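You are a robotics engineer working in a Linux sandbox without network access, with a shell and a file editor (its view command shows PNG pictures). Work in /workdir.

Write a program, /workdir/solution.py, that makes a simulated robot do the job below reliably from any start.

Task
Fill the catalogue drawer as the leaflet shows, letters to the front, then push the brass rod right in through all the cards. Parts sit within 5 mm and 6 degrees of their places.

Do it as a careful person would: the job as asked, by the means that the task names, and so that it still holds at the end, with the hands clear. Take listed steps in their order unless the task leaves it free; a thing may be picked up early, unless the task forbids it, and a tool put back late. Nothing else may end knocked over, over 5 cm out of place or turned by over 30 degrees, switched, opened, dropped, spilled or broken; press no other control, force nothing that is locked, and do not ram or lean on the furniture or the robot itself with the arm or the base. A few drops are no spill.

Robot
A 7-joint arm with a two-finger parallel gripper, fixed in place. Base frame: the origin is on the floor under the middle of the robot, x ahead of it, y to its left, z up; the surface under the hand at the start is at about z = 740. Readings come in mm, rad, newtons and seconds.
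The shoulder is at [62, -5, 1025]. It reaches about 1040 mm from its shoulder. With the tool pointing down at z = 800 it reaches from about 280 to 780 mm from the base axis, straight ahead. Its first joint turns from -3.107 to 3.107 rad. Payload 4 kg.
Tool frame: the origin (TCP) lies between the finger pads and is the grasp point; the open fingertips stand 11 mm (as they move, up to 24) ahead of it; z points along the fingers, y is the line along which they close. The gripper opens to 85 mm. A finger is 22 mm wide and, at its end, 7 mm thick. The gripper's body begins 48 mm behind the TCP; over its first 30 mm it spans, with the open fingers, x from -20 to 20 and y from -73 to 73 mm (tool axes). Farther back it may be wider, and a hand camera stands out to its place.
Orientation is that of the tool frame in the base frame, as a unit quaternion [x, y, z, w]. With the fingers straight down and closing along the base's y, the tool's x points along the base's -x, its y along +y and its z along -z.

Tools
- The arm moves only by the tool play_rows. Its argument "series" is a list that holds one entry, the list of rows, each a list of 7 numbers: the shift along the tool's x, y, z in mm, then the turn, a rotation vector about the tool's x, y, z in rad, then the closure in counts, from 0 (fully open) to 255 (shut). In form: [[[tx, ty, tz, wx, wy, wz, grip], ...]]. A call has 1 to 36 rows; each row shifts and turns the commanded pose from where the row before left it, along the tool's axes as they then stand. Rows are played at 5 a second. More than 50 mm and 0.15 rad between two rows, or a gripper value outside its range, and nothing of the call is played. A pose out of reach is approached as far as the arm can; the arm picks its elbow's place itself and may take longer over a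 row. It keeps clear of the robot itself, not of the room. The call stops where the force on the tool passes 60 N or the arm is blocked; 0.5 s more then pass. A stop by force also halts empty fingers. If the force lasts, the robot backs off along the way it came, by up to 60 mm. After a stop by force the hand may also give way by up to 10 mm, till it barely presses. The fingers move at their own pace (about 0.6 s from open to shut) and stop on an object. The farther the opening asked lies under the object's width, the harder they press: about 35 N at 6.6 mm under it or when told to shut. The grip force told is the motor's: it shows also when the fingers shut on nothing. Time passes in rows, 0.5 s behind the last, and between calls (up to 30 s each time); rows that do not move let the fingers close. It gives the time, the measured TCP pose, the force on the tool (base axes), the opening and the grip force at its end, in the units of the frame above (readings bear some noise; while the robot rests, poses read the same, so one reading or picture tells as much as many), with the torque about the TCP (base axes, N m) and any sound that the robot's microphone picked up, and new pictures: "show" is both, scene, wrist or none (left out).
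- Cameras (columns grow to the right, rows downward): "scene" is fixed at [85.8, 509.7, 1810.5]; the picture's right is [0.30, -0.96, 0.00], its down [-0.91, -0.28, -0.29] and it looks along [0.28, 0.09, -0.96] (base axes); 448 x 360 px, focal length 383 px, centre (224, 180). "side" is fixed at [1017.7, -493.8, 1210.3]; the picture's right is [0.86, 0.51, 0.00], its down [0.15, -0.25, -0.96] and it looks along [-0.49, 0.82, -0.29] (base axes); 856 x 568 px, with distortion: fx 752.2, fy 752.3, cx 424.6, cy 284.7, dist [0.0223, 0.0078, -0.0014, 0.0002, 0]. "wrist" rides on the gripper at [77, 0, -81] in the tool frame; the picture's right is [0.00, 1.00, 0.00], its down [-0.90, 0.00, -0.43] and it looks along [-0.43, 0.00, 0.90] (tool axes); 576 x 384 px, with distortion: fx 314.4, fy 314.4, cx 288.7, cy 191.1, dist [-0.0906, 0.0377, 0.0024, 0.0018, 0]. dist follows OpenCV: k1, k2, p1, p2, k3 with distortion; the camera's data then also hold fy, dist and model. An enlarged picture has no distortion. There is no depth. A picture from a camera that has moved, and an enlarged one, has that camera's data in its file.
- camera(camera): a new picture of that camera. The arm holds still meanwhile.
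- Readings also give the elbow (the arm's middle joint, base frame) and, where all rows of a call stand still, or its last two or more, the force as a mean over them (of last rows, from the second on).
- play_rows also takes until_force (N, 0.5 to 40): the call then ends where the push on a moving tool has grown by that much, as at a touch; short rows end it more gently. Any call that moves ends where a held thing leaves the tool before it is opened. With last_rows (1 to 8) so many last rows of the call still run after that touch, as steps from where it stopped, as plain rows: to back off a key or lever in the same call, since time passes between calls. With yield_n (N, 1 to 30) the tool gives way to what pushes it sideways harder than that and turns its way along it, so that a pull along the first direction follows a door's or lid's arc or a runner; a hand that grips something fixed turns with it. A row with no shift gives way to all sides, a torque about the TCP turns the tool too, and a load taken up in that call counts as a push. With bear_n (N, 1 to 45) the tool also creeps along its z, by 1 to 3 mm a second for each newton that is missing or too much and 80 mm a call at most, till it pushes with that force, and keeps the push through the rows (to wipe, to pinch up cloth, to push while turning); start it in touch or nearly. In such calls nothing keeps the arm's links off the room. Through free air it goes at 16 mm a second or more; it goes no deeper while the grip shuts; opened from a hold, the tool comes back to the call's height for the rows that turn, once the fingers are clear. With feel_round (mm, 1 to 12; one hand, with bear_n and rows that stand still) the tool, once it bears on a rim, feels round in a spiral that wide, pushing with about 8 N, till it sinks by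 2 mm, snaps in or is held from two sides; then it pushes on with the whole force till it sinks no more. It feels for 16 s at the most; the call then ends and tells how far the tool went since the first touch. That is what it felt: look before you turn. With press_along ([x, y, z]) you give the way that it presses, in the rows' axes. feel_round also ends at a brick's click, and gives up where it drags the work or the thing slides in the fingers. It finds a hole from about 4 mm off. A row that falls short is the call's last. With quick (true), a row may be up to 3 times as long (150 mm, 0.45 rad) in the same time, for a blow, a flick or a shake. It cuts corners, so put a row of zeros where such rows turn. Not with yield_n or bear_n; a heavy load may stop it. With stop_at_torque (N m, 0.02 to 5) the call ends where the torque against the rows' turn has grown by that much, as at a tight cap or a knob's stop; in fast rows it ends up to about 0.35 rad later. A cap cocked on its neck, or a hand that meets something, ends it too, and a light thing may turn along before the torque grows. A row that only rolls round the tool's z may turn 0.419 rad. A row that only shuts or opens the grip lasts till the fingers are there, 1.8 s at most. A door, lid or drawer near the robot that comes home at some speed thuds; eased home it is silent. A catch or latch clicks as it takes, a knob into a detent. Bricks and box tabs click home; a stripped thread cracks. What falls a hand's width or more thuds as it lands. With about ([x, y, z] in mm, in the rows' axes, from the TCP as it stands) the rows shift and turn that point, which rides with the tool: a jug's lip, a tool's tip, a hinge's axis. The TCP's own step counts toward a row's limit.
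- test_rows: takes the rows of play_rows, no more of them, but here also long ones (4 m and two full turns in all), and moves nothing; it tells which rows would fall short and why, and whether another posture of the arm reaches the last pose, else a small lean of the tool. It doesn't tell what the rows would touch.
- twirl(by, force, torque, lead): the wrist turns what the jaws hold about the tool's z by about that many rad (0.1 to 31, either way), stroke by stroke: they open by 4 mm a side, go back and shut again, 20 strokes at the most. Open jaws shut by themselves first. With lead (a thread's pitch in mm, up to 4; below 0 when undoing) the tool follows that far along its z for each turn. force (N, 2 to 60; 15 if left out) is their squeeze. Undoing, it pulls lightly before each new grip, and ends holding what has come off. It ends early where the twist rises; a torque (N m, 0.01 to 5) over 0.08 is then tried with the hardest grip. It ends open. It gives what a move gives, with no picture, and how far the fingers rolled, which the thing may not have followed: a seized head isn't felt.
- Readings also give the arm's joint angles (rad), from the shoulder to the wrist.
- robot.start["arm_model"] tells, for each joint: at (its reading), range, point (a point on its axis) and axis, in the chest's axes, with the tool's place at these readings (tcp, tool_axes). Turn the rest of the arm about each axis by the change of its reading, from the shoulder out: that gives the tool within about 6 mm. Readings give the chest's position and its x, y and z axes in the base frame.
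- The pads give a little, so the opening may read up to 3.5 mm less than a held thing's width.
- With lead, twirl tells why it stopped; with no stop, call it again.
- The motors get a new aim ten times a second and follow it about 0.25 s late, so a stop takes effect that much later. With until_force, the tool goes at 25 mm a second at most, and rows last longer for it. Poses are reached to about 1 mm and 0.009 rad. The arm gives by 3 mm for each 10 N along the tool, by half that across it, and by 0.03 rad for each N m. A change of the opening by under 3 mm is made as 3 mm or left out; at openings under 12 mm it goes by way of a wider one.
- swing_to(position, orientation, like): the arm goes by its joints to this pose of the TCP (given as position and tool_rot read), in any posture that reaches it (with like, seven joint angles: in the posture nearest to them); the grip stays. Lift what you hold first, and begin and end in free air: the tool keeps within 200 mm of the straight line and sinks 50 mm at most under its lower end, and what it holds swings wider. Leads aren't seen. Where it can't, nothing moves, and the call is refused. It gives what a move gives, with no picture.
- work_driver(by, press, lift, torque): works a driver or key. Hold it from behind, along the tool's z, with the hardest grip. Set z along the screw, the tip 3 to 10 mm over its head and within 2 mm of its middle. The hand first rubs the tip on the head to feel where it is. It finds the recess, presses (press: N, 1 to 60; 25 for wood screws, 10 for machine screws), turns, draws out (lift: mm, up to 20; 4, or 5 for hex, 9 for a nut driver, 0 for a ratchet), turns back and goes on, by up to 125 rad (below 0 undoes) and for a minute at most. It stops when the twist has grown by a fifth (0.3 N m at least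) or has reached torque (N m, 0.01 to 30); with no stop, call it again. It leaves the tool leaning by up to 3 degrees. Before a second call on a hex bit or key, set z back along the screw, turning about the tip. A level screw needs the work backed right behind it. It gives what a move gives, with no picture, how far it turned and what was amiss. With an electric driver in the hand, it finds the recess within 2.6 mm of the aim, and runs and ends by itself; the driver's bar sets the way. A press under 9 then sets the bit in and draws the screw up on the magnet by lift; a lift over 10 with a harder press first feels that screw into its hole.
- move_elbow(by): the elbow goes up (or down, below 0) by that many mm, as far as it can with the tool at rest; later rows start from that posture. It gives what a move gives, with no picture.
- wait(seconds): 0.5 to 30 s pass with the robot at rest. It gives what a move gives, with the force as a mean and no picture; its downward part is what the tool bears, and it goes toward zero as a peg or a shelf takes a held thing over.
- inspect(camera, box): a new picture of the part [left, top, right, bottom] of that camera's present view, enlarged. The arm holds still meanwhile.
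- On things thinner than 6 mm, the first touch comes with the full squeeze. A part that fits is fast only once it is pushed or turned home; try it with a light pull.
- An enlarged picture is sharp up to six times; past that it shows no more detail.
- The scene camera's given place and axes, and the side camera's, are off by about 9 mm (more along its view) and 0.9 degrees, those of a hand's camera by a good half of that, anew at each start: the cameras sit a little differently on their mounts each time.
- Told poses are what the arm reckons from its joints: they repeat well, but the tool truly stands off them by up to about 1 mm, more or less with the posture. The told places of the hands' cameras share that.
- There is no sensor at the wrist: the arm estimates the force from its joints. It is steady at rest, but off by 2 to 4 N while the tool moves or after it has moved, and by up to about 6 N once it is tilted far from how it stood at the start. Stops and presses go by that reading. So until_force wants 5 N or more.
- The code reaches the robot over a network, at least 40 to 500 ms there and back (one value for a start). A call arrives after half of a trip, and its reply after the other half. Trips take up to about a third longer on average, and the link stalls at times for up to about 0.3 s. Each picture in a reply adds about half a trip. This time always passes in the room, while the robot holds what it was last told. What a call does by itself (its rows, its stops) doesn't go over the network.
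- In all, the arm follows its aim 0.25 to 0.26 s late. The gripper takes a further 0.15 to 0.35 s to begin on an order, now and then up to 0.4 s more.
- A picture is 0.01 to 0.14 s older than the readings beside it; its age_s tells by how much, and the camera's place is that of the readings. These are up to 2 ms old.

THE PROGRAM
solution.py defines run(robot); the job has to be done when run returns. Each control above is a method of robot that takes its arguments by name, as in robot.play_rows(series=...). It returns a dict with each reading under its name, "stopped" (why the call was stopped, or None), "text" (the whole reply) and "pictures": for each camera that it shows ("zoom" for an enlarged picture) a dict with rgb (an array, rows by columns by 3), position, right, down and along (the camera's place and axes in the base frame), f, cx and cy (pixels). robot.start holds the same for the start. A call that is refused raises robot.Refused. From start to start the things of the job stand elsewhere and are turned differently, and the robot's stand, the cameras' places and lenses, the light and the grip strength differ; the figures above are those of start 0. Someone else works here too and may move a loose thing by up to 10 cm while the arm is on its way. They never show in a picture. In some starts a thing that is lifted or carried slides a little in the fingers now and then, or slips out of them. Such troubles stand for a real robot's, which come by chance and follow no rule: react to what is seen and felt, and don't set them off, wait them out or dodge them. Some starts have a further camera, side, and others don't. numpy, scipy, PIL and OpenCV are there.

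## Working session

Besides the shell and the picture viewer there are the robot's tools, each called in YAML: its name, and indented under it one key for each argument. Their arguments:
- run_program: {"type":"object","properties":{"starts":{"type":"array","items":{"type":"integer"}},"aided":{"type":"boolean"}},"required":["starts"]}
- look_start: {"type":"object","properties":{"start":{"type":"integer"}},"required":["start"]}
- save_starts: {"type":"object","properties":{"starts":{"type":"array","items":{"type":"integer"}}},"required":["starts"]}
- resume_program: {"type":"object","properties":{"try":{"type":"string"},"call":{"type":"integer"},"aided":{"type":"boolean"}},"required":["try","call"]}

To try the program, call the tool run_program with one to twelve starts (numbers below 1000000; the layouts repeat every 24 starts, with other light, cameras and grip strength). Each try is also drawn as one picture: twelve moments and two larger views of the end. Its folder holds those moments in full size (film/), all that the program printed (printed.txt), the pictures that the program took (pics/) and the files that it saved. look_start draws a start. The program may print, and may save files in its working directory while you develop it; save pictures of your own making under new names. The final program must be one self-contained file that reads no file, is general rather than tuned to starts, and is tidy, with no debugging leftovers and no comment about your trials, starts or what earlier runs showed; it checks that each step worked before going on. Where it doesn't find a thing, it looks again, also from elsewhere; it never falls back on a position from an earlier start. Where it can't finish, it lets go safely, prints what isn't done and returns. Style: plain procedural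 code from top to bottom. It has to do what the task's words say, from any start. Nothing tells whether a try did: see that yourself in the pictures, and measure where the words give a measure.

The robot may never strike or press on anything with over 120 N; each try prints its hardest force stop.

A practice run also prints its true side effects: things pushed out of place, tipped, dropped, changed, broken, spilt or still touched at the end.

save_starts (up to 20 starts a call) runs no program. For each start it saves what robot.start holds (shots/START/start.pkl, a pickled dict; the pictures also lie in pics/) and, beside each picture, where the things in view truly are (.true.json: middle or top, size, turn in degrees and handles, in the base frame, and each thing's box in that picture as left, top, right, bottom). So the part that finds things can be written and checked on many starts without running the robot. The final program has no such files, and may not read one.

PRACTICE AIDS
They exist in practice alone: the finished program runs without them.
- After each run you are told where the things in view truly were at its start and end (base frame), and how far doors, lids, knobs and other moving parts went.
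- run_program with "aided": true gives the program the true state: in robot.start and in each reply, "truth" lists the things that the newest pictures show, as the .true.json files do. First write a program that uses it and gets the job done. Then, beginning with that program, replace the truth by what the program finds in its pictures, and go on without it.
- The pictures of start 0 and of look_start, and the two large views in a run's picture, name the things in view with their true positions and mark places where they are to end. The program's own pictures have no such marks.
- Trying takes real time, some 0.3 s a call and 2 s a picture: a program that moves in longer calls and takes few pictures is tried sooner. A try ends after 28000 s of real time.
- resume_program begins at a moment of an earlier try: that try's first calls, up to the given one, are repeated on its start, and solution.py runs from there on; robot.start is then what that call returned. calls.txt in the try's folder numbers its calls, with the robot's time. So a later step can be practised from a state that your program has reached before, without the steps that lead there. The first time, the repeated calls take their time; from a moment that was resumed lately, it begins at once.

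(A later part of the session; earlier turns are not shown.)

```bash
cd /workdir; cat src/40_table.py src/50_plan.py src/60_look.py
```

```text
# ---------------------------------------------------------------- the table top

def cell_of(points):
    """Row and column of the chart's cell under each point."""
    cells = np.clip(np.round((points[..., :2] - SHOULDER[:2]) / CHART_CELL).astype(int) + CHART_HALF, 0, 2 * CHART_HALF)
    return cells[..., 1], cells[..., 0]


def paint(chart, points, value):
    """Fill the outline of the points, as seen from above."""
    cv2.fillConvexPoly(chart, cv2.convexHull(np.int32(np.column_stack(cell_of(points)[::-1]))), float(value))


def corners(box, pose):
    return at(pose, lattice(box[0:2], box[2:4], box[4:6]))


def distance_from(mask):
    return cv2.distanceTransform((~mask).astype(np.uint8), cv2.DIST_L2, 5) * CHART_CELL


def shrunk(mask, size):
    """The mask without those parts that are too narrow for a disc of this radius."""
    return distance_from(distance_from(~mask) > size) <= size


def inside_outline(mask):
    filled = np.zeros(mask.shape, np.uint8)
    return cv2.fillConvexPoly(filled, cv2.convexHull(cv2.findNonZero(mask.astype(np.uint8))), 1) > 0


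def largest_part(mask):
    _, labels, sizes, _ = cv2.connectedComponentsWithStats(mask.astype(np.uint8), connectivity=4)
    return labels == 1 + np.argmax(np.r_[sizes[1:, cv2.CC_STAT_AREA], 0])


def chart_table(pictures):
    """Chart the bare green top, the low things on it, the leaflet and the limits of the room."""
    steps = CHART_CELL * np.arange(-CHART_HALF, CHART_HALF + 1)
    cells = lattice(SHOULDER[0] + steps, SHOULDER[1] + steps, [TABLE])
    shape = (len(steps), len(steps))
    warmth = np.full(shape, np.inf)
    for picture in pictures:
        tint = tints(colours_at(picture, project(picture, cells).reshape(*shape, 2)))
        shown = visible(picture, cells, things).reshape(shape)
        warmth[shown] = np.minimum(warmth, tint @ [1, 0, 0.35] + (tint[..., 1] > 5.48))[shown]
    seen = np.isfinite(warmth)
    round_drawer = warmth[cell_of(at(things["drawer"], lattice([-95, -88, 88, 95], range(-90, 90, 10), [0])))]
    green = warmth < np.percentile(np.minimum(round_drawer, 9), 35) + 0.075
    under, boards = np.zeros(shape, np.uint8), np.zeros(shape, np.uint8)
    for name, pose in things.items():
        points = np.vstack([corners(box, pose) for box in SHAPES[name]["boxes"]])
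        if points[:, 2].min() < TABLE + 3:
            paint(under, points, 1)
        elif name in PACKS:
            paint(boards, corners((-170, 170, -48, 48, 0, 0), pose), 1)
    green = shrunk(green, 5)
    beside = (distance_from(under > 0) < 10) | (~seen & (distance_from(under > 0) < 40) & (boards == 0))
    free = largest_part(~shrunk(~(green | beside), 11))
    top = inside_outline(free & green)
    leaflet = largest_part(seen & ~free & (boards == 0) & (distance_from(~top) > 20))
    leaflet = inside_outline(leaflet | (seen & ~free & (distance_from(leaflet) < 20)))
    far = np.hypot(*np.meshgrid(steps, steps))
    front = cells[(top & (far < far[top].min() + 12)).ravel()].mean(0) - SHOULDER
    room = np.zeros(shape, np.uint8)
    edge = cells[(distance_from(top) < 25).ravel()]
    paint(room, np.vstack([edge, edge - front]), 1)
    room = (room > 0) | (far < 450)
    relief = np.where(free, TABLE, TABLE + 32.0) + np.minimum(2.5 * distance_from(~leaflet), 260)
    table.update(free=free, clutter=shrunk(top & ~free, 11), relief=np.where(room, relief, 3000).astype(np.float32))


def relief_with(scene):
    """The height of the table and of the things on it, each a little enlarged."""
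    relief = table["relief"].copy()
    parts = [corners(box, pose) for name, pose in scene.items() for box in SHAPES[name]["boxes"]]
    for points in sorted(parts, key=lambda points: points[:, 2].max()):
        paint(relief, points, points[:, 2].max())
    return cv2.dilate(np.maximum(relief, table["relief"]), None)


def finger_points(width):
    inner, tip = width / 2, tip_ahead(width)
    points = np.vstack([lattice([-11, 0, 11], [inner, inner + 7], [tip]),
                        lattice([-11, 0, 11], [inner, inner + 12.5], [tip - 7, tip - 21, tip - 35])])
    return np.vstack([points, points * [1, -1, 1]])


def body_points(width):
    """Points on the rest of the hand: links, camera, the box opposite it and the wrist."""
    inner, round_ = width / 2, np.radians(np.arange(0, 360, 45))
    return np.vstack([lattice([-19, 19], np.linspace(-inner - 27, inner + 27, 7), [tip_ahead(width) - 44]),
                      lattice([-20, 20], [-min(inner + 45, 73), min(inner + 45, 73)], [-58]),
                      lattice([-20, 20], [-28, -9, 9, 28], [-48]),
                      lattice([60, 72, 84, 96], [-28, -9, 9, 28], [-68]), lattice([-58], [-28, -9, 9, 28], [-72, -110]),
                      *(np.column_stack([50 * np.cos(round_), 50 * np.sin(round_), [z] * 8]) for z in (-110, -310))])


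def spare_height(poses, points, relief):
    """For one or many poses of the hand: how far the lowest of its points stays above the relief."""
    points = points @ np.swapaxes(poses[0], -1, -2) + poses[1][..., None, :]
    return (points[..., 2] - relief[cell_of(points)]).min(-1)


def spare_reach(poses):
    """For one or many poses of the hand: how far, in mm, the arm stays from its limits."""
    fingers = poses[0][..., 2]
    wrist = poses[1] - WRIST_BACK * fingers - SHOULDER
    far = np.linalg.norm(wrist, axis=-1)
    drop = np.arccos(np.clip((far ** 2 + FOREARM ** 2 - UPPER_ARM ** 2) / (2 * far * FOREARM), -1, 1))
    slope, side = np.arcsin(wrist[..., 2] / far) - drop, np.arctan2(wrist[..., 1], wrist[..., 0])
    forearm = np.stack([np.cos(slope) * np.cos(side), np.cos(slope) * np.sin(side), np.sin(slope)], -1)
    bend = np.degrees(np.arccos(np.clip((forearm * fingers).sum(-1), -1, 1)))
    return np.minimum(np.minimum(722 - far, far - 255), 4 * (117 - bend))


# ---------------------------------------------------------------- planning

def grip_pose(R, contact, depth, width):
    """The hand's pose with its fingertips this far past the contact, once it has shut to this width."""
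    return R, np.array(contact, float) + (depth - tip_ahead(width)) * R[:, 2]


def push_pose(face, height):
    """In the drawer's frame: the open fingers' edges against a pack's back, this far above the floor."""
    R = hand_axes(-90, 13)
    return R, np.array([0, face, FLOOR + height]) - R @ [-11, 0, tip_ahead(50)]


def rod_grip(pitch=24.0):
    """In the rod's frame: the shaft in the fingertips, and the camera over the rod's tip."""
    return grip_pose(hand_axes(-90, -pitch), (0, ROD_HALF - 93, 0), 9, 5)


def rod_at(depth):
    """In the drawer's frame: the rod with its tip this far in."""
    return np.eye(3), np.array([0, FRONT_OUT + depth - ROD_HALF, HOLE_HIGH])


def chain_all(poses, pose):
    return poses[0] @ pose[0], poses[0] @ pose[1] + poses[1]


def drawer_margins(poses):
    """For many poses of the drawer: the least room, in mm, that any later step would have."""
    def least(chart, points):
        return chart[cell_of(points @ np.swapaxes(poses[0], 1, 2) + poses[1][:, None])].min(1)

    body = lattice(np.linspace(-75.5, 75.5, 9), np.linspace(FRONT_OUT, BACK_OUT, 11), [0])
    lane = lattice([0], np.arange(FRONT_OUT - 250, FRONT_OUT, 10), [0])
    push = chain_all(poses, push_pose(FRONT_IN + 5 * PACK_THICK + 22, 10))
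    room = distance_from(~table["free"]) - 3 * distance_from(table["free"])
    return np.min([least(room, body) - 6, least(distance_from(table["clutter"]), lane) - 28,
                   spare_reach(push), spare_reach(chain_all(poses, chain(rod_at(-22), rod_grip()))),
                   spare_height(push, body_points(50), relief_with({})) / 2.5], axis=0)


def drawer_place():
    """A place for the drawer with room and reach for every step, and its margin in mm."""
    middle = azimuth(things["drawer"][1])
    choices = lattice(middle + np.arange(-20, 20.1, 1), np.arange(440, 621, 8), np.arange(-44, 45, 4))
    side, far, skew = choices.T
    places = np.column_stack([SHOULDER[0] + far * np.cos(np.radians(side)), SHOULDER[1] + far * np.sin(np.radians(side)),
                              np.full(len(far), TABLE)])
    axes = Rotation.from_rotvec(np.outer(np.radians(side + skew - 90), UP)).as_matrix()
    margins = drawer_margins((axes, places))
    best = np.argmax(np.minimum(margins, 20) - 0.05 * np.abs(skew))
    return (axes[best], places[best]), margins[best]


def place_in_drawer(name):
    """In the drawer's frame: where a pack or the follower belongs."""
    index = list(PACKS).index(name) if name in PACKS else len(PACKS)
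    half = (PACK_THICK if name in PACKS else FOLLOWER_THICK) / 2
    return np.eye(3), np.array([0, FRONT_IN + index * PACK_THICK + half, FLOOR])


def grips(name):
    """The ways to hold a pack or the follower: poses in its frame, openings, held widths and costs."""
    half, high = (PACK_THICK / 2, PACK_HIGH) if name in PACKS else (FOLLOWER_THICK / 2, FOLLOWER_HIGH)
    ways = []
    for pitch in range(-60, 61, 5):
        sine, cosine = abs(np.sin(np.radians(pitch))), np.cos(np.radians(pitch))
        if name == "follower":
            ways += [(grip_pose(hand_axes(heading, pitch), (0, 0, 93), 12 if abs(pitch) < 35 else 7, 22), 45, 22,
                      0.3 * abs(np.sin(np.radians(heading + 90)))) for heading in range(0, 360, 15)]
        for heading, x in ((heading, x) for heading in (0, 180) for x in (-38, 0, 38)):
            R = hand_axes(heading, pitch)
            if name in PACKS:
                deep = 29 if PACKS[name][0] else 25
                ways.append((grip_pose(R, (x, 0, high - deep + 11 * sine + 10 * cosine), 10, 22), 50, 22, abs(x) / 15))
            for side, lowest in ((side, lowest) for side in (-90, 90) for lowest in (3, 14.5) if lowest < half):
                contact = turn("x", side) @ [x, 0, lowest + 11 * sine - half] + [0, 0, high / 2]
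                ways.append((grip_pose(turn("x", side) @ R, contact, 0, high), 85, high, 1 + abs(x) / 40 + lowest / 15))
    body, top = np.reshape(SHAPES[name]["boxes"][0], (3, 2)), np.reshape(SHAPES[name]["boxes"][-1], (3, 2))
    top[2, 0] = high

    def touches(box, points, margin):
        return ((points > box[:, 0] - margin) & (points < box[:, 1] + margin)).all(1).any()

    ways = [way for way in ways
            if not any(touches(box, at(way[0], body_points(way[2])[14:]), 6) for box in (body, top))
            and not (way[1] == 85 and touches(top, at(way[0], finger_points(way[2] + 2)), 7))]
    poses, openings, widths, costs = zip(*ways)
    return tuple(np.array(part) for part in zip(*poses)), np.array(openings), np.array(widths), np.array(costs)


def grip_costs(ways, pose, relief, in_drawer=False):
    """What each way to hold a thing costs with the thing in this pose; infinite where it is not possible."""
    R, p = pose[0] @ ways[0][0], at(pose, ways[0][1])
    lean, reach = np.degrees(np.arccos(np.clip(-R[:, 2, 2], -1, 1))), spare_reach((R, p))
    costs = np.full(len(p), np.inf)
    for opening in set(ways[1]):
        some = np.flatnonzero((ways[1] == opening) & (lean < 61) & (reach > 6))
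        if in_drawer and opening == 85:
            continue
        hands = R[some], p[some]
        fingers = spare_height(hands, finger_points(34 if in_drawer else opening - 1), relief[1])
        body = spare_height(hands, body_points(opening)[14 * in_drawer:], relief[0])
        clear = (body > 3) & ((fingers > 1) | (in_drawer and opening == 50))
        cost = (lean[some] / 30) ** 2 + 1.5 * np.exp(-reach[some] / 12) + 2 * np.exp(-np.maximum(body, 0) / 8)
        costs[some[clear]] = (cost + ways[3][some] / 2 + 5 * np.abs(R[some, 2, 1]))[clear]
    return costs


def resting_places(name, relief):
    """Poses in which a thing could be set down on the bare table."""
    room = distance_from(relief > TABLE + 1)
    spots = [SHOULDER * [1, 1, 0] + far * turn("z", side)[:, 0]
             for far in range(440, 800, 30) for side in np.arange(-90, 150, 3.0)]
    places = []
    for R, lift in lies(name, True):
        outer = np.vstack([corners(box, (R, np.zeros(3))) for box in SHAPES[name]["boxes"]])
        low, high = outer.min(0), outer.max(0)
        under = lattice(np.linspace(low[0], high[0], 7), np.linspace(low[1], high[1], 7), [0])
        for yaw in range(0, 360, 15):
            places += [(turn("z", yaw) @ R, spot + (TABLE + lift) * UP) for spot in spots if room[cell_of(spot)] > 18
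                       and room[cell_of(under @ turn("z", yaw).T + spot)].min() > 18]
    places.sort(key=lambda place: np.linalg.norm(place[1] - things[name][1]))
    return places[:2500]


def choose_grip(name):
    """How to take a thing next: the grip, the opening, the width, and a place to set it down if it needs a new grip."""
    ways = grips(name)
    relief = relief_with({other: pose for other, pose in things.items() if other != name})
    relief = relief, np.where(relief == TABLE + 32, BOARD, relief)
    here = grip_costs(ways, things[name], relief)
    direct = to_go = grip_costs(ways, chain(things["drawer"], place_in_drawer(name)), relief, True)
    rest = None
    if (here + direct).min() > 6:
        places = resting_places(name, relief[0])
        costs = np.array([grip_costs(ways, place, relief) + np.linalg.norm(place[1] - things[name][1]) / 300
                          for place in places]).reshape(-1, len(here))
        for _ in range(2 if places else 0):
            via = costs + (costs + to_go).min(1, keepdims=True) + 4
            to_go = np.minimum(direct, via.min(0))
    best = np.argmin(here + to_go)
    if np.isinf(here[best] + to_go[best]):
        raise Trouble(f"the {name} lies where the hand cannot take it")
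    if to_go[best] < direct[best]:
        rest = places[np.argmin(via[:, best])]
    log('  grip', name, 'cost', r1(here[best]), r1(to_go[best]), r1(direct[best]), 'open', ways[1][best], 'lean', r1(np.degrees(np.arccos(-(things[name][0] @ ways[0][0][best])[2, 2]))), 'rest', rest and (r1(rest[1], 0), r1(rest[0][:, 2])))  #dbg
    return (ways[0][0][best], ways[0][1][best]), ways[1][best], ways[2][best], rest


# ---------------------------------------------------------------- looking

def look_at(robot, target, views, distance):
    """Pictures of a place; a view is a heading, counted from the way out from the robot, and a slant."""
    pictures = []
    for heading, slant in views:
        pose = overhead(viewpoint(target, azimuth(target) + heading, slant, distance))
        travel(robot, pose, width=None if len(arm["load"]) else 85)
        pictures.append(snap(robot))
    return pictures


def survey(robot, far=570.0, heading=180, slant=-20):
    """Pictures of the whole working area, which the fixed camera is aimed at."""
    pictures, sides = [], table["bearing"] + np.array([-33.0, -4.0, 25.0])
    for side in sides[::-1] if azimuth(arm["aim"][1]) > table["bearing"] else sides:
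        target = np.r_[(SHOULDER + far * turn("z", side)[:, 0])[:2], TABLE]
        pictures += look_at(robot, target, [(heading, slant)], 490)
    return pictures


def calibrate(robot):
    """Find the drawer, and from several views of it how the hand camera sits on its mount."""
    pictures = []
    for view in SURVEYS:
        pictures += survey(robot, *view)
        found = glimpses(pictures, "drawer", {})
        if found and found[0][0] > 0.5:
            break
    else:
        raise Trouble("the drawer was not found")
    drawer = along_sight(found[0][3], found[0][1], TABLE)
    across = turn("z", azimuth(drawer[1]))
    for side, heading in ((1, 100), (-1, 260)):
        pictures += look_at(robot, drawer[1] + across @ [-70, 110 * side, 0], [(heading, 15)], 400)
    rows, places = [np.hstack([np.eye(3) / 8, np.zeros((3, 2))])], [np.zeros(3)]
    for picture in pictures:
        trial = {"drawer": drawer}
        shift_search([picture], "drawer", trial, 30)
        if merit([picture], "drawer", trial, LEVEL, (6, 4, 3, 2, 1.5, 1)) > 0.55:
            rows.append(np.hstack([eye(picture)[0], -np.eye(3)[:, :2]]) / 2)
            places.append((TABLE * UP - trial["drawer"][1]) / 2)
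    if len(rows) > 2:
        solved = np.linalg.lstsq(np.vstack(rows), np.concatenate(places), rcond=None)[0]
        mount[:3] += solved[:3]
        drawer = drawer[0], np.r_[solved[3:], TABLE]
    things["drawer"] = drawer
    if fit(pictures, things, {"drawer": RESTING}, (8, 6, 5, 4, 3, 2, 1.5, 1, 1), True)["drawer"][0] < 0.6:
        raise Trouble("the views of the drawer do not agree")
    log('calibrated', r1(mount[:3]), r1(mount[3:] * 1e3), len(rows))  #dbg
    return [{key: value for key, value in picture.items() if isinstance(key, str)} for picture in pictures]


def find_near(robot, name, place, distance):
    """Look for a thing round a place, from three sides. True if it is there."""
    target = np.r_[place[:2], TABLE + 30]
    pictures = look_at(robot, target, [(110, 10), (180, -22), (250, 10)], distance)
    for fallen in (False, True):
        found = candidates(pictures, name, things, fallen)
        log('  near', name, fallen, [(r1(w, 2), r1(p[1], 0), r1(bearing(p[0][:, 0]), 0)) for w, p in found[:3]])  #dbg
        if found and found[0][0] > 0.5:
            things[name] = found[0][1]
            return True
    return False


def find(robot, name, pictures=()):
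    """Look for a thing where it was last seen, then all over the table."""
    if name in things and find_near(robot, name, things.pop(name)[1], 330):
        return
    for view in SURVEYS:
        pictures, tried = pictures or survey(robot, *view), []
        for fallen in (False, True):
            found = candidates(pictures, name, things, fallen)
            log('  wide', name, fallen, [(r1(w, 2), r1(p[1], 0)) for w, p in found[:3]])  #dbg
            for worth, pose in found[:2]:
                if worth > 0.33 and all(np.linalg.norm(pose[1] - place) > 60 for place in tried):
                    tried.append(pose[1])
                    if find_near(robot, name, pose[1], 290):
                        return
        pictures = ()
    raise Trouble(f"the {name} was not found")


def take_stock(robot):
    """Find the drawer, the packs and, if it shows, the follower, and chart the table."""
    pictures = calibrate(robot)
    for name in [*PACKS, "follower"]:
        found = candidates(pictures, name, things)
        log(' stock', name, [(r1(w, 2), r1(p[1], 0), r1(bearing(p[0][:, 0]), 0)) for w, p in found[:2]])  #dbg
        if found and found[0][0] > 0.58:
            things[name] = found[0][1]
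    fit(pictures, things, {name: RESTING for name in things}, (2, 1.5, 1, 1), True)
    for name in PACKS:
        if name not in things:
            find(robot, name, pictures)
    chart_table(pictures)


def still_there(robot, name):
    """Take a picture from where the hand is and place the thing anew. True if it shows where it was."""
    picture, trial = snap(robot), dict(things)
    worth = merit([picture], name, trial, RESTING, (3, 2, 1.5, 1, 1))
    shifted = dict(things)
    shift_search([picture], name, shifted)
    other = merit([picture], name, shifted, RESTING, (3, 2, 1.5, 1, 1))
    worth, pose = max((worth, trial[name]), (other, shifted[name]), key=lambda item: item[0])
    log('  there', name, r1(worth, 2), rel(things[name], pose))  #dbg
    if worth > 0.35:
        things[name] = pose
    return picture if worth > 0.35 else None


def in_hand(picture, name, held, play):
    """The thing's pose in the tool's frame, allowing for its having slid or turned between the pads."""
    down = local((arm["pose"][0], np.zeros(3)), -UP) * [1, 0, 1]
    best = -9, held
    for slid, turned in ((slid, turned) for slid in (0, 7, 14, 21) for turned in (0, -6, 6, -13, 13)):
        start = chain((turn("y", turned), slid * down / np.linalg.norm(down)), held)
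        trial = {**things, name: chain(arm["pose"], start)}
        worth = merit([picture], name, trial, play, (5, 4, 3, 2, 1.5, 1, 1)) - 0.002 * (slid + abs(turned))
        if worth > best[0]:
            best = worth, chain(inverse(arm["pose"]), trial[name])
    log('  in hand', name, r1(best[0], 2), rel(held, best[1]))  #dbg
    overlay(picture, {**things, name: chain(arm["pose"], best[1])}, name + '_held', 1)  #dbg
    return best[1] if best[0] > 0.25 else held
```

```bash
cd /workdir; cat dev/e1.py dev/dbg.py dev/off.py; cat dev/e4.py
```

```text
def run(robot):
    note(robot.start); arm['grip']=0.; w=robot.start['pictures']['wrist']; arm['frame']=w['rgb'].shape[1::-1]; arm['focal']=w['f']
    things.update(truth_of(robot.start)); T=dict(things)
    mid=(things['red'][1]+things['grey'][1])/2; a=azimuth(mid)
    pics=[]
    for tgt,h,s,d in ((things['grey'][1],a+200,-10,400),(things['drawer'][1],a+180,-15,400),(things['red'][1],a+160,-10,400),(things['red'][1],a+90,20,300),(things['grey'][1],a-90,20,300)):
        ok=move(robot,viewpoint(tgt+[0,0,40],h,s,d),width=0); pics.append(snap(robot)); print(ok,r1(arm['pose'][1]),stretch(arm['pose']))
    print(fit(pics,things,{n:RESTING for n in things},(8,6,5,4,3,2,1.5,1,1),True),r1(mount[:3]),r1(mount[3:]*1e3))
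    for n in things: print(n,rel(T[n],things[n]))
    for p in pics: overlay(p,things,'cal',1)
    D=things['drawer']; goal=flat_pose(*(SHOULDER+turn('z',a)[:,0]*565)[:2],TABLE,a-90)
    g=(hand_axes(90),np.array([67.5,-20,44]))
    travel(robot,raised(chain(D,g),50),width=35); move(robot,chain(D,g),step=15); jaws(robot,SHUT)
    move(robot,raised(chain(D,g),6),raised(chain(goal,g),6),chain(goal,g),step=15); jaws(robot,35)
    things['drawer']=goal
    for k,n in enumerate(PACKS):
        P=things[n]; sd=1 if azimuth(P[1])>a else -1
        for pitch in range(0,35,3):
            R=hand_axes(0 if sd>0 else 180,-pitch); g=(R,np.array([0,0,PACK_HIGH-22.])-24*R[:,2])
            if stretch(chain(P,g))<712: break
        travel(robot,within_reach(raised(chain(P,g),110)),width=50)
        pic=snap(robot); q=fit([pic],things,{n:RESTING}); print(n,'pitch',pitch,q,rel(P,things[n])); P=things[n]
        move(robot,raised(chain(P,g),35)); move(robot,chain(P,g),step=12); w=jaws(robot,SHUT)
        inhand=chain(inverse(arm['pose']),P); gi=inverse(inhand)
        D=things['drawer']; y=FRONT_IN+22*k+11+(30 if k==0 else 18)
        slot=lambda x,z,tilt=0,D_=None: chain(things['drawer'],(turn('y',tilt),np.array([x,y,z])))
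        move(robot,raised(arm['aim'],25),step=10)
        ok=travel(robot,chain(slot(0,RIM+12),gi),height=945); print(' w',w,arm['width'],ok,arm['stopped'])
        pic=snap(robot); things[n]=chain(arm['pose'],inhand); before=things[n]
        for m in list(PACKS)[:k]: pass
        shift_search([pic],'drawer',things); q=fit([pic],things,{n:np.array([3,.5,3,.01,.1,.01]),'drawer':RESTING}); print(' ',q,'inhand',rel(before,things[n]),'drawer',rel(D,things['drawer']))
        overlay(pic,things,n+'_hover')
        gi=chain(inverse(things[n]),arm['pose'])
        t=5; s=np.sin(np.radians(t))*62.5
        ok=move(robot,chain(slot(-1.5,RIM+s+4,t),gi),chain(slot(-1.5,RIM+s-4,t),gi),chain(slot(1.2,RIM-s+3,t),gi),step=4,touch=8)
        print('  pre',ok,rel(things['drawer'],chain(arm['pose'],inverse(gi))),arm['force'])
        ok=move(robot,chain(slot(1.0,RIM-s-3,t),gi),chain(slot(0,RIM-20),gi),chain(slot(0,FLOOR+.3),gi),step=5,touch=12)
        print('  in',ok,rel(things['drawer'],chain(arm['pose'],inverse(gi))),arm['force'])
        jaws(robot,28); things[n]=slot(0,FLOOR)
        move(robot,raised(arm['aim'],45),step=15); move(robot,raised(arm['aim'],50),width=0)
        pic=snap(robot); D=things['drawer']; q=fit([pic],things,{n:RESTING,'drawer':RESTING}); print('  placed',q,rel(things['drawer'],things[n]),'drawer',rel(D,things['drawer']))
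        D=things['drawer']; want=FRONT_IN+22*(k+1)
        if k<5:
            R=hand_axes(-90,13); tip=tip_ahead(50)
            push=lambda yy,z: chain(D,(R,np.array([0,yy,FLOOR+z])-R@[-11,0,tip]))
            travel(robot,push(y+11+4,100),height=900,width=50); print('  stretch',stretch(push(y+15,10)))
            move(robot,push(y+11+4,10),step=20)
            move(robot,push(want+8,10),step=4)
            side(robot,D[1]+[0,0,60],4)
            ok=move(robot,push(want-1.5,10),step=3); print('  push',ok,arm['force'])
            move(robot,push(want+6,10),push(want+6,130),step=25)
        else:
            R=hand_axes(0 if sd>0 else 180)
            push=lambda yy,z: chain(D,(R,np.array([0,yy+12.5,FLOOR+z+24.4])))
            zz=44
            move(robot,push(y+11+4,100),push(y+11+4,zz),step=20)
            move(robot,push(want+8,zz),step=3)
            side(robot,D[1]+[0,0,60],4)
            ok=move(robot,push(want-1.5,zz),step=3); print('  push',ok,arm['force'])
            move(robot,push(want+5,zz),push(want+5,160),step=25)
        things[n]=chain(D,(np.eye(3),np.array([0,FRONT_IN+22*k+11,FLOOR])))
        pic=snap(robot); shift_search([pic],'drawer',things)
        for j,m in enumerate(list(PACKS)[:k+1]): things[m]=chain(things['drawer'],(np.eye(3),np.array([0,FRONT_IN+22*j+11,FLOOR])))
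        q=fit([pic],things,{m:RESTING for m in ['drawer']+list(PACKS)[:k+1]}); print('  pushed',q[n],q['drawer'],rel(things['drawer'],things[n]),'want',FRONT_IN+22*k+11,'drawer',rel(D,things['drawer']))
        overlay(pic,things,n+'_pushed')

# ---- dev only
import pickle as _pk
_N=[0]
def log(*a): print(f"[{len(_LOG)}]",*a)
def r1(x,n=1): return np.round(x,n).tolist()
def rel(a,b):
    R,p=chain(inverse(a),b); return r1(p),r1(np.degrees(Rotation.from_matrix(R).as_rotvec()))
def overlay(pic,scene,tag,k=1.5):
    im=cv2.resize(np.clip(pic['image'],0,255).astype(np.uint8),None,fx=k,fy=k,interpolation=cv2.INTER_CUBIC)
    for n in scene:
        P,_,_=outline(n,scene[n],eye(pic)[1]); P=P[visible(pic,P,scene)]
        for u in project(pic,P): cv2.circle(im,tuple(int(v) for v in (u+.5)*k),1,(0,255,255),-1)
    _N[0]+=1; cv2.imwrite(f'ov{_N[0]:03d}_{tag}.png',im[:,:,::-1])
def truth_of(reply):
    out={}
    for t in reply.get('truth',[]):
        n=t['name']; c=np.array(t['centre'])
        n={'catalogue drawer':'drawer','follower block':'follower','brass rod':'rod'}.get(n,n.replace(' card pack',''))
        if n in PACKS or n=='drawer' or (n=='follower' and t['tilt']==0):
            out[n]=flat_pose(c[0],c[1],t['foot_top_z'][0],t['yaw'])
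    return out
def side(robot,P,z,cam='side'):
    c=robot.start['pictures'].get(cam) or robot.camera(camera=cam)['pictures'][cam]; H,W=c['rgb'].shape[:2]
    d=np.array(P)-c['position']; u=c['cx']+c['f']*(d@c['right'])/(d@c['along']); v=c['cy']+c['f']*(d@c['down'])/(d@c['along'])
    u=np.clip(u,W/2/z,W-W/2/z); v=np.clip(v,H/2/z,H-H/2/z)
    return robot.inspect(camera=cam,box=[float(x) for x in(u-W/2/z,v-H/2/z,u+W/2/z,v+H/2/z)])
_LOG=[]
_snap0=snap
def snap(robot,*a,**k):
    p=_snap0(robot,*a,**k); q=dict(p); q['image']=np.clip(p['image']+.5,0,255).astype(np.uint8); q['things']=dict(things); q['mount']=mount.copy()
    import sys; q['by']=sys._getframe(1).f_code.co_name
    _LOG.append(1); _pk.dump(q,open(f'snap{len(_LOG):03d}.pkl','wb')); return p
import glob,pickle,sys,os
import numpy as np
_src=''.join(open(f).read() for f in sorted(glob.glob('/workdir/src/*.py')))
exec(_src)
_d=open('/workdir/dev/dbg.py').read(); exec(_d[:_d.index('_LOG=[]')])
def loadrun(r):
    out=[]
    for f in sorted(glob.glob(glob.glob(f'/workdir/runs/{r}*')[0]+'/snap*.pkl')):
        p=pickle.load(open(f,'rb')); p['image']=p['image'].astype(np.float32); out.append(p)
    return out
def drawn(pic,scene,k=1.0):
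    im=cv2.resize(np.clip(pic['image'],0,255).astype(np.uint8),None,fx=k,fy=k,interpolation=cv2.INTER_CUBIC)
    for n in scene:
        P,_,_=outline(n,scene[n],eye(pic)[1]); P=P[visible(pic,P,scene)]
        for u in project(pic,P): cv2.circle(im,tuple(int(v) for v in (u+.5)*k),1,(0,255,255),-1)
    return im
def sheet(ims,cols,f='/workdir/pics/a.png'):
    H=max(i.shape[0] for i in ims);W=max(i.shape[1] for i in ims); M=np.zeros((-(-len(ims)//cols)*H,cols*W,3),np.uint8)
    for k,i in enumerate(ims): M[k//cols*H:k//cols*H+i.shape[0],k%cols*W:k%cols*W+i.shape[1]]=np.clip(i,0,255)
    cv2.imwrite(f,M[:,:,::-1])
def rect(pic,pose,o,u,v,U,V,k=4,grid=10,gain=1):
    a,b=np.meshgrid(np.arange(U[0],U[1],1/k)+.5/k,np.arange(V[1],V[0],-1/k)-.5/k)
    P=at(pose,np.array(o)+a[...,None]*np.array(u)+b[...,None]*np.array(v))
    im=np.clip(colours_at(pic,project(pic,P))*gain,0,255).astype(np.uint8).copy()
    for x in range(int(np.ceil(U[0]/grid))*grid,int(U[1]),grid):
        for y in range(int(np.ceil(V[0]/grid))*grid,int(V[1]),grid):
            cv2.circle(im,(int((x-U[0])*k),int((V[1]-y)*k)),1 if x and y else 2,(0,255,255),-1)
    return im
def loadstart(s):
    r=f"{'013' if s<12 else '014'}_start{s}"; d=f'/workdir/runs/{r}'
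    out=[]
    for f in sorted(glob.glob(d+'/snap*.pkl')):
        p=pickle.load(open(f,'rb')); p['image']=p['image'].astype(np.float32); out.append(p)
    return out,pickle.load(open(d+'/truth.pkl','rb'))
def true_scene(T,s=None):
    out=truth_of({'truth':T.values()}); r=T['brass rod']; out['rod']=flat_pose(*r['centre'],r['yaw'])
    f=T['follower block']
    if f['tilt']:
        R=turn('z',f['yaw'])@turn('x',90 if s in (17,21) else -90); out['follower']=(R,np.array(f['centre'])-50*R[:,2])
    return out
_LOG=[]

def run(robot):
    note(robot.start); arm['grip']=0.; w=robot.start['pictures']['wrist']; arm['frame']=w['rgb'].shape[1::-1]; arm['focal']=w['f']
    c=robot.start['pictures']['scene']; o=np.array(c['position']); d=np.array(c['along']); mid=o+d*(TABLE-o[2])/d[2]; a0=azimuth(mid)
    TR={t['name']:t for t in robot.start['truth']}
    insp=robot.inspect
    class Rb:
        def inspect(s,**k):
            r=insp(**k); TR.update({t['name']:t for t in r.get('truth',[])}); return r
    for da in (-32,-4,24):
        a=a0+da; tgt=SHOULDER+turn('z',a)[:,0]*620; tgt[2]=TABLE
        ok=move(robot,viewpoint(tgt,a+180,-20,490),width=85); snap(Rb()); print(ok,r1(arm['pose'][1]),round(stretch(arm['pose'])))
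    T=truth_of({'truth':TR.values()})
    for n,h in (('grey',100),('red',260)):
        tgt=(T[n][1]+T['drawer'][1])/2; a=azimuth(tgt)
        ok=move(robot,within_reach(viewpoint(tgt,a+h,15,400)),width=85); snap(Rb()); print(ok,r1(arm['pose'][1]),round(stretch(arm['pose'])))
    _pk.dump(TR,open('truth.pkl','wb'))
```

View /workdir/start0/pics/000_side.png

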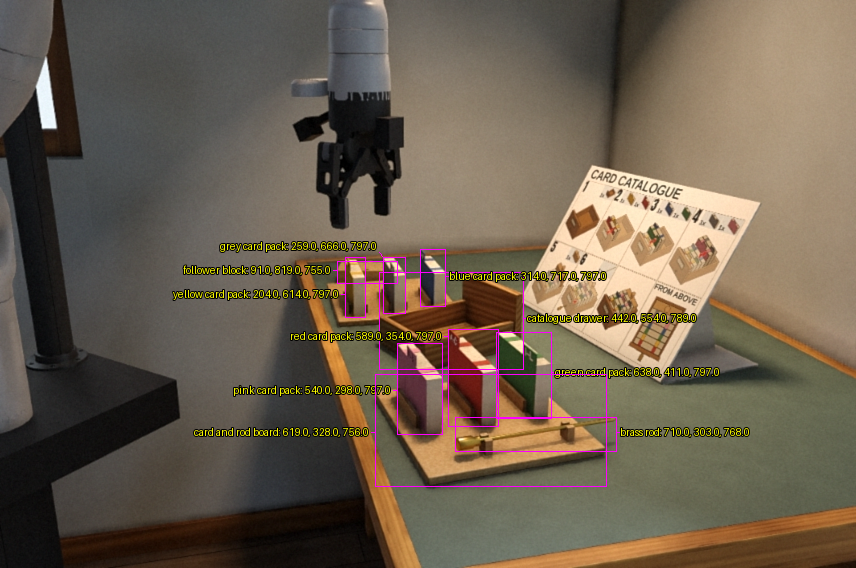

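```bash
cd /workdir; ls runs | tail -30 | tr '\n' ' '; ls runs/009*; cat runs/009*/printed.txt | head -80; cat t12.py
```

```text
007_start0 008_start7 009_start7 010_start7 011_start6 012_start0 013_start0 013_start1 013_start10 013_start11 013_start2 013_start3 013_start4 013_start5 013_start6 013_start7 013_start8 013_start9 014_start12 014_start13 014_start14 014_start15 014_start16 014_start17 014_start18 014_start19 014_start20 014_start21 014_start22 014_start23 calls.txt
film
film.png
ov001_cal.png
ov002_cal.png
ov003_cal.png
ov004_cal.png
ov005_cal.png
ov006_red_hover.png
ov007_red_pushed.png
ov008_yellow_hover.png
ov009_yellow_pushed.png
ov010_green_hover.png
ov011_green_pushed.png
ov012_blue_hover.png
ov013_blue_pushed.png
ov014_pink_hover.png
ov015_pink_pushed.png
ov016_grey_hover.png
ov017_grey_pushed.png
pics
printed.txt
solution.py
True [223.3, 437.9, 1075.4] 416.5783083728554
True [460.0, 379.3, 1055.2] 437.8946181097168
True [498.3, 174.7, 1075.2] 420.1174649205518
True [599.5, 188.6, 986.9] 618.7992018467161
True [234.4, 539.9, 985.6] 616.5333912783864
{'drawer': (0.94, 1163), 'red': (0.82, 325), 'yellow': (0.78, 293), 'green': (0.74, 305), 'blue': (0.76, 317), 'pink': (0.76, 273), 'grey': (0.8, 346), 'follower': (0.67, 137)} [-0.0, -6.7, 10.2] [-1.7, 2.6, 9.5]
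drawer ([0.6, -0.4, 0.0], [0.0, -0.0, 0.2])
red ([-1.0, -1.1, 0.0], [0.0, 0.0, -0.7])
yellow ([-0.3, -0.2, -0.0], [-0.0, 0.0, -0.1])
green ([-0.1, -1.2, -0.0], [0.0, -0.0, -0.5])
blue ([-0.3, 0.3, -0.0], [0.0, 0.0, -0.0])
pink ([-1.4, -0.9, -0.0], [-0.0, -0.0, -0.4])
grey ([-0.3, 0.2, 0.0], [0.0, -0.0, 0.3])
follower ([-0.4, -1.2, -0.0], [-0.0, 0.0, -0.6])
red pitch 0 {'red': (0.71, 76)} ([-0.4, -0.5, -0.0], [0.0, -0.0, 0.4])
 w 21.6 21.6 True None
  {'red': (0.83, 59), 'drawer': (0.91, 281)} inhand ([-0.2, -0.3, -1.1], [0.9, -0.2, -0.1]) drawer ([0.2, 1.1, 0.0], [0.0, 0.0, -0.3])
  pre True ([1.3, -39.7, 48.0], [0.1, 5.0, 0.3]) [-2.3  0.3  1.1]
  in True ([-0.2, -40.6, 8.3], [-0.3, 0.3, 0.3]) [-1.1 -1.3  1.2]
  placed {'red': (0.83, 74), 'drawer': (0.89, 329)} ([-2.6, -40.1, 8.0], [-0.0, -0.0, -0.2]) drawer ([1.8, 0.1, 0.0], [0.0, 0.0, 0.4])
  stretch 628.9389994308353
  push True [2.  3.2 1.4]
  pushed (0.71, 133) (0.91, 169) ([-0.4, -70.0, 8.0], [-0.0, 0.0, -0.6]) want -69.5 drawer ([-0.1, -1.0, -0.0], [0.0, -0.0, -0.2])
yellow pitch 0 {'yellow': (0.72, 78)} ([0.2, 0.4, -0.0], [0.0, 0.0, -0.1])
 w 21.6 21.6 True None
  {'yellow': (0.89, 62), 'drawer': (0.92, 255)} inhand ([-0.7, -0.2, -0.1], [-0.0, 0.6, 0.2]) drawer ([-1.3, 0.3, 0.0], [0.0, -0.0, 0.1])
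  pre True ([0.7, -29.6, 47.3], [0.3, 5.4, 0.0]) [-0.5  0.1  0.5]
  in True ([0.0, -29.5, 8.2], [-0.1, 0.1, -0.0]) [ 0.4 -0.8  1.6]
  placed {'yellow': (0.78, 59), 'drawer': (0.88, 278)} ([0.1, -29.4, 8.0], [-0.0, 0.0, 0.1]) drawer ([0.3, -0.1, 0.0], [0.0, -0.0, -0.1])
  stretch 638.2012744834291
  push True [1.6 3.2 0.4]
  pushed (0.67, 127) (0.92, 153) ([-0.3, -48.0, 8.0], [-0.0, -0.0, -0.6]) want -47.5 drawer ([1.1, -0.3, -0.0], [0.0, 0.0, 0.0])
green pitch 0 {'green': (0.75, 80)} ([-1.1, -0.0, -0.0], [0.0, -0.0, 0.4])
 w 21.6 21.6 True None
  {'green': (0.76, 56), 'drawer': (0.96, 257)} inhand ([0.2, -0.6, -4.5], [0.5, 0.1, -0.8]) drawer ([0.2, -1.1, 0.0], [0.0, -0.0, 0.0])
  pre True ([0.3, -7.4, 47.2], [0.2, 5.1, -0.2]) [-0.3 -0.8 -0.1]
  in True ([0.1, -7.3, 8.7], [0.2, -0.2, -0.0]) [-0.8  1.   1.6]
  placed {'green': (0.78, 71), 'drawer': (0.87, 269)} ([-1.5, -8.0, 8.0], [-0.0, -0.0, 0.6]) drawer ([0.9, 0.2, 0.0], [0.0, 0.0, 0.0])
  stretch 658.9154389567434
  push True [ 2.1  2.7 -0.1]
  pushed (0.7, 131) (0.95, 143) ([-0.2, -26.0, 8.0], [0.0, 0.0, 0.4]) want -25.5 drawer ([-0.3, 0.1, -0.0], [-0.0, 0.0, -0.2])
blue pitch 0 {'blue': (0.77, 83)} ([0.2, 0.5, -0.0], [0.0, -0.0, -0.3])
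 w 21.6 21.6 True None
  {'blue': (0.89, 64), 'drawer': (0.88, 222)} inhand ([0.5, -0.1, -1.9], [-0.2, 0.3, -0.0]) drawer ([-1.5, 0.0, 0.0], [0.0, -0.0, 0.0])
  pre True ([1.5, 14.8, 47.3], [0.2, 4.9, -0.1]) [-1.2  0.7  0.2]
  in True ([-0.1, 14.8, 8.5], [0.1, 0.1, -0.0]) [0.5 0.2 0.5]
  placed {'blue': (0.81, 63), 'drawer': (0.9, 264)} ([0.3, 14.5, 8.0], [-0.0, 0.0, -0.5]) drawer ([-0.3, 0.1, 0.0], [0.0, -0.0, 0.1])
  stretch 681.0276884352609
  push True [1.3 1.8 2.1]
  pushed (0.71, 134) (0.94, 177) ([-0.7, -4.6, 8.0], [0.0, -0.0, -0.9]) want -3.5 drawer ([1.3, 0.3, -0.0], [-0.0, 0.0, 0.1])
pink pitch 0 {'pink': (0.66, 71)} ([0.8, -0.6, -0.0], [0.0, -0.0, 0.8])
 w 21.6 21.6 True None
  {'pink': (0.76, 53), 'drawer': (0.92, 193)} inhand ([0.5, -0.7, 0.2], [0.8, -0.6, -0.8]) drawer ([0.3, -1.4, 0.0], [0.0, 0.0, -0.0])
  pre True ([1.1, 36.9, 47.6], [-0.2, 5.0, 0.2]) [-1.5 -0.3 -0.4]
  in True ([-0.3, 37.0, 8.8], [0.1, -0.1, -0.0]) [-0.4  0.2  2.6]
  placed {'pink': (0.82, 65), 'drawer': (0.86, 236)} ([-0.8, 35.8, 8.0], [-0.0, -0.0, 0.2]) drawer ([-0.0, -0.3, 0.0], [0.0, 0.0, -0.1])
  stretch 701.5820385943642
  push True [2.7 2.3 0.4]
  pushed (0.68, 129) (0.88, 141) ([0.0, 17.4, 8.0], [0.0, -0.0, -0.7]) want 18.5 drawer ([-0.1, 0.9, -0.0], [-0.0, 0.0, -0.0])
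grey pitch 0 {'grey': (0.68, 73)} ([0.6, -0.0, -0.0], [0.0, -0.0, -0.5])
 w 21.6 21.6 True None
  {'grey': (0.63, 44), 'drawer': (0.8, 116)} inhand ([-0.9, -0.2, 2.4], [0.1, 1.2, 0.3]) drawer ([-1.6, -0.7, -0.0], [0.0, -0.0, -0.1])
  pre True ([0.9, 58.5, 47.8], [-0.2, 5.0, 0.2]) [ 1.3 -1.   1.5]
  in False ([0.5, 59.2, 28.3], [-0.1, 0.4, 0.3]) [-0.3 -2.1  1.3]
  placed {'grey': (0.77, 65), 'drawer': (0.79, 223)} ([0.1, 57.5, 8.0], [0.0, 0.0, -0.6]) drawer ([0.0, 0.2, 0.0], [-0.0, -0.0, 0.1])
  push True [2.8 2.8 0.8]
  pushed (0.76, 138) (0.8, 198) ([-0.4, 41.5, 8.0], [-0.0, 0.0, -0.0]) want 40.5 drawer ([-0.2, -0.4, 0.0], [-0.0, -0.0, -0.1])
exec(open('dev/off.py').read())
import time
cal=pickle.load(open('cal.pkl','rb')); maps=pickle.load(open('maps.pkl','rb')); goals=pickle.load(open('goals.pkl','rb'))
_log=log
for s in map(int,sys.argv[1:]):
    sc,m=cal[s]; things.clear(); things.update(sc); table.update(maps[s]); things['drawer']=goals[s]; o=f'{s}: '
    log=lambda *a:None
    for n in PACKS:
        g=choose_grip(n); o+=f"{np.degrees(np.arccos(-g[0][0][2,2])):.0f}{'R' if g[3] else ''} "; things[n]=chain(goals[s],place_in_drawer(n))
    t=time.time(); o+='| fol '
    for k in range(4):
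        try: g=choose_grip('follower')
        except Trouble as e: o+='FAIL'; break
        P=g[3] or chain(goals[s],place_in_drawer('follower')); ln=lambda P: f"{np.degrees(np.arccos(-(P[0]@g[0][0])[2,2])):.0f}"
        o+=f"open{g[1]} {ln(things['follower'])}>{ln(P)} "
        if not g[3]: break
        o+=f"rest r{radius(P[1]):.0f} az{azimuth(P[1]):.0f} up{P[0][2,2]:.0f} ; "; things['follower']=g[3]
    print(o,round(time.time()-t))
```

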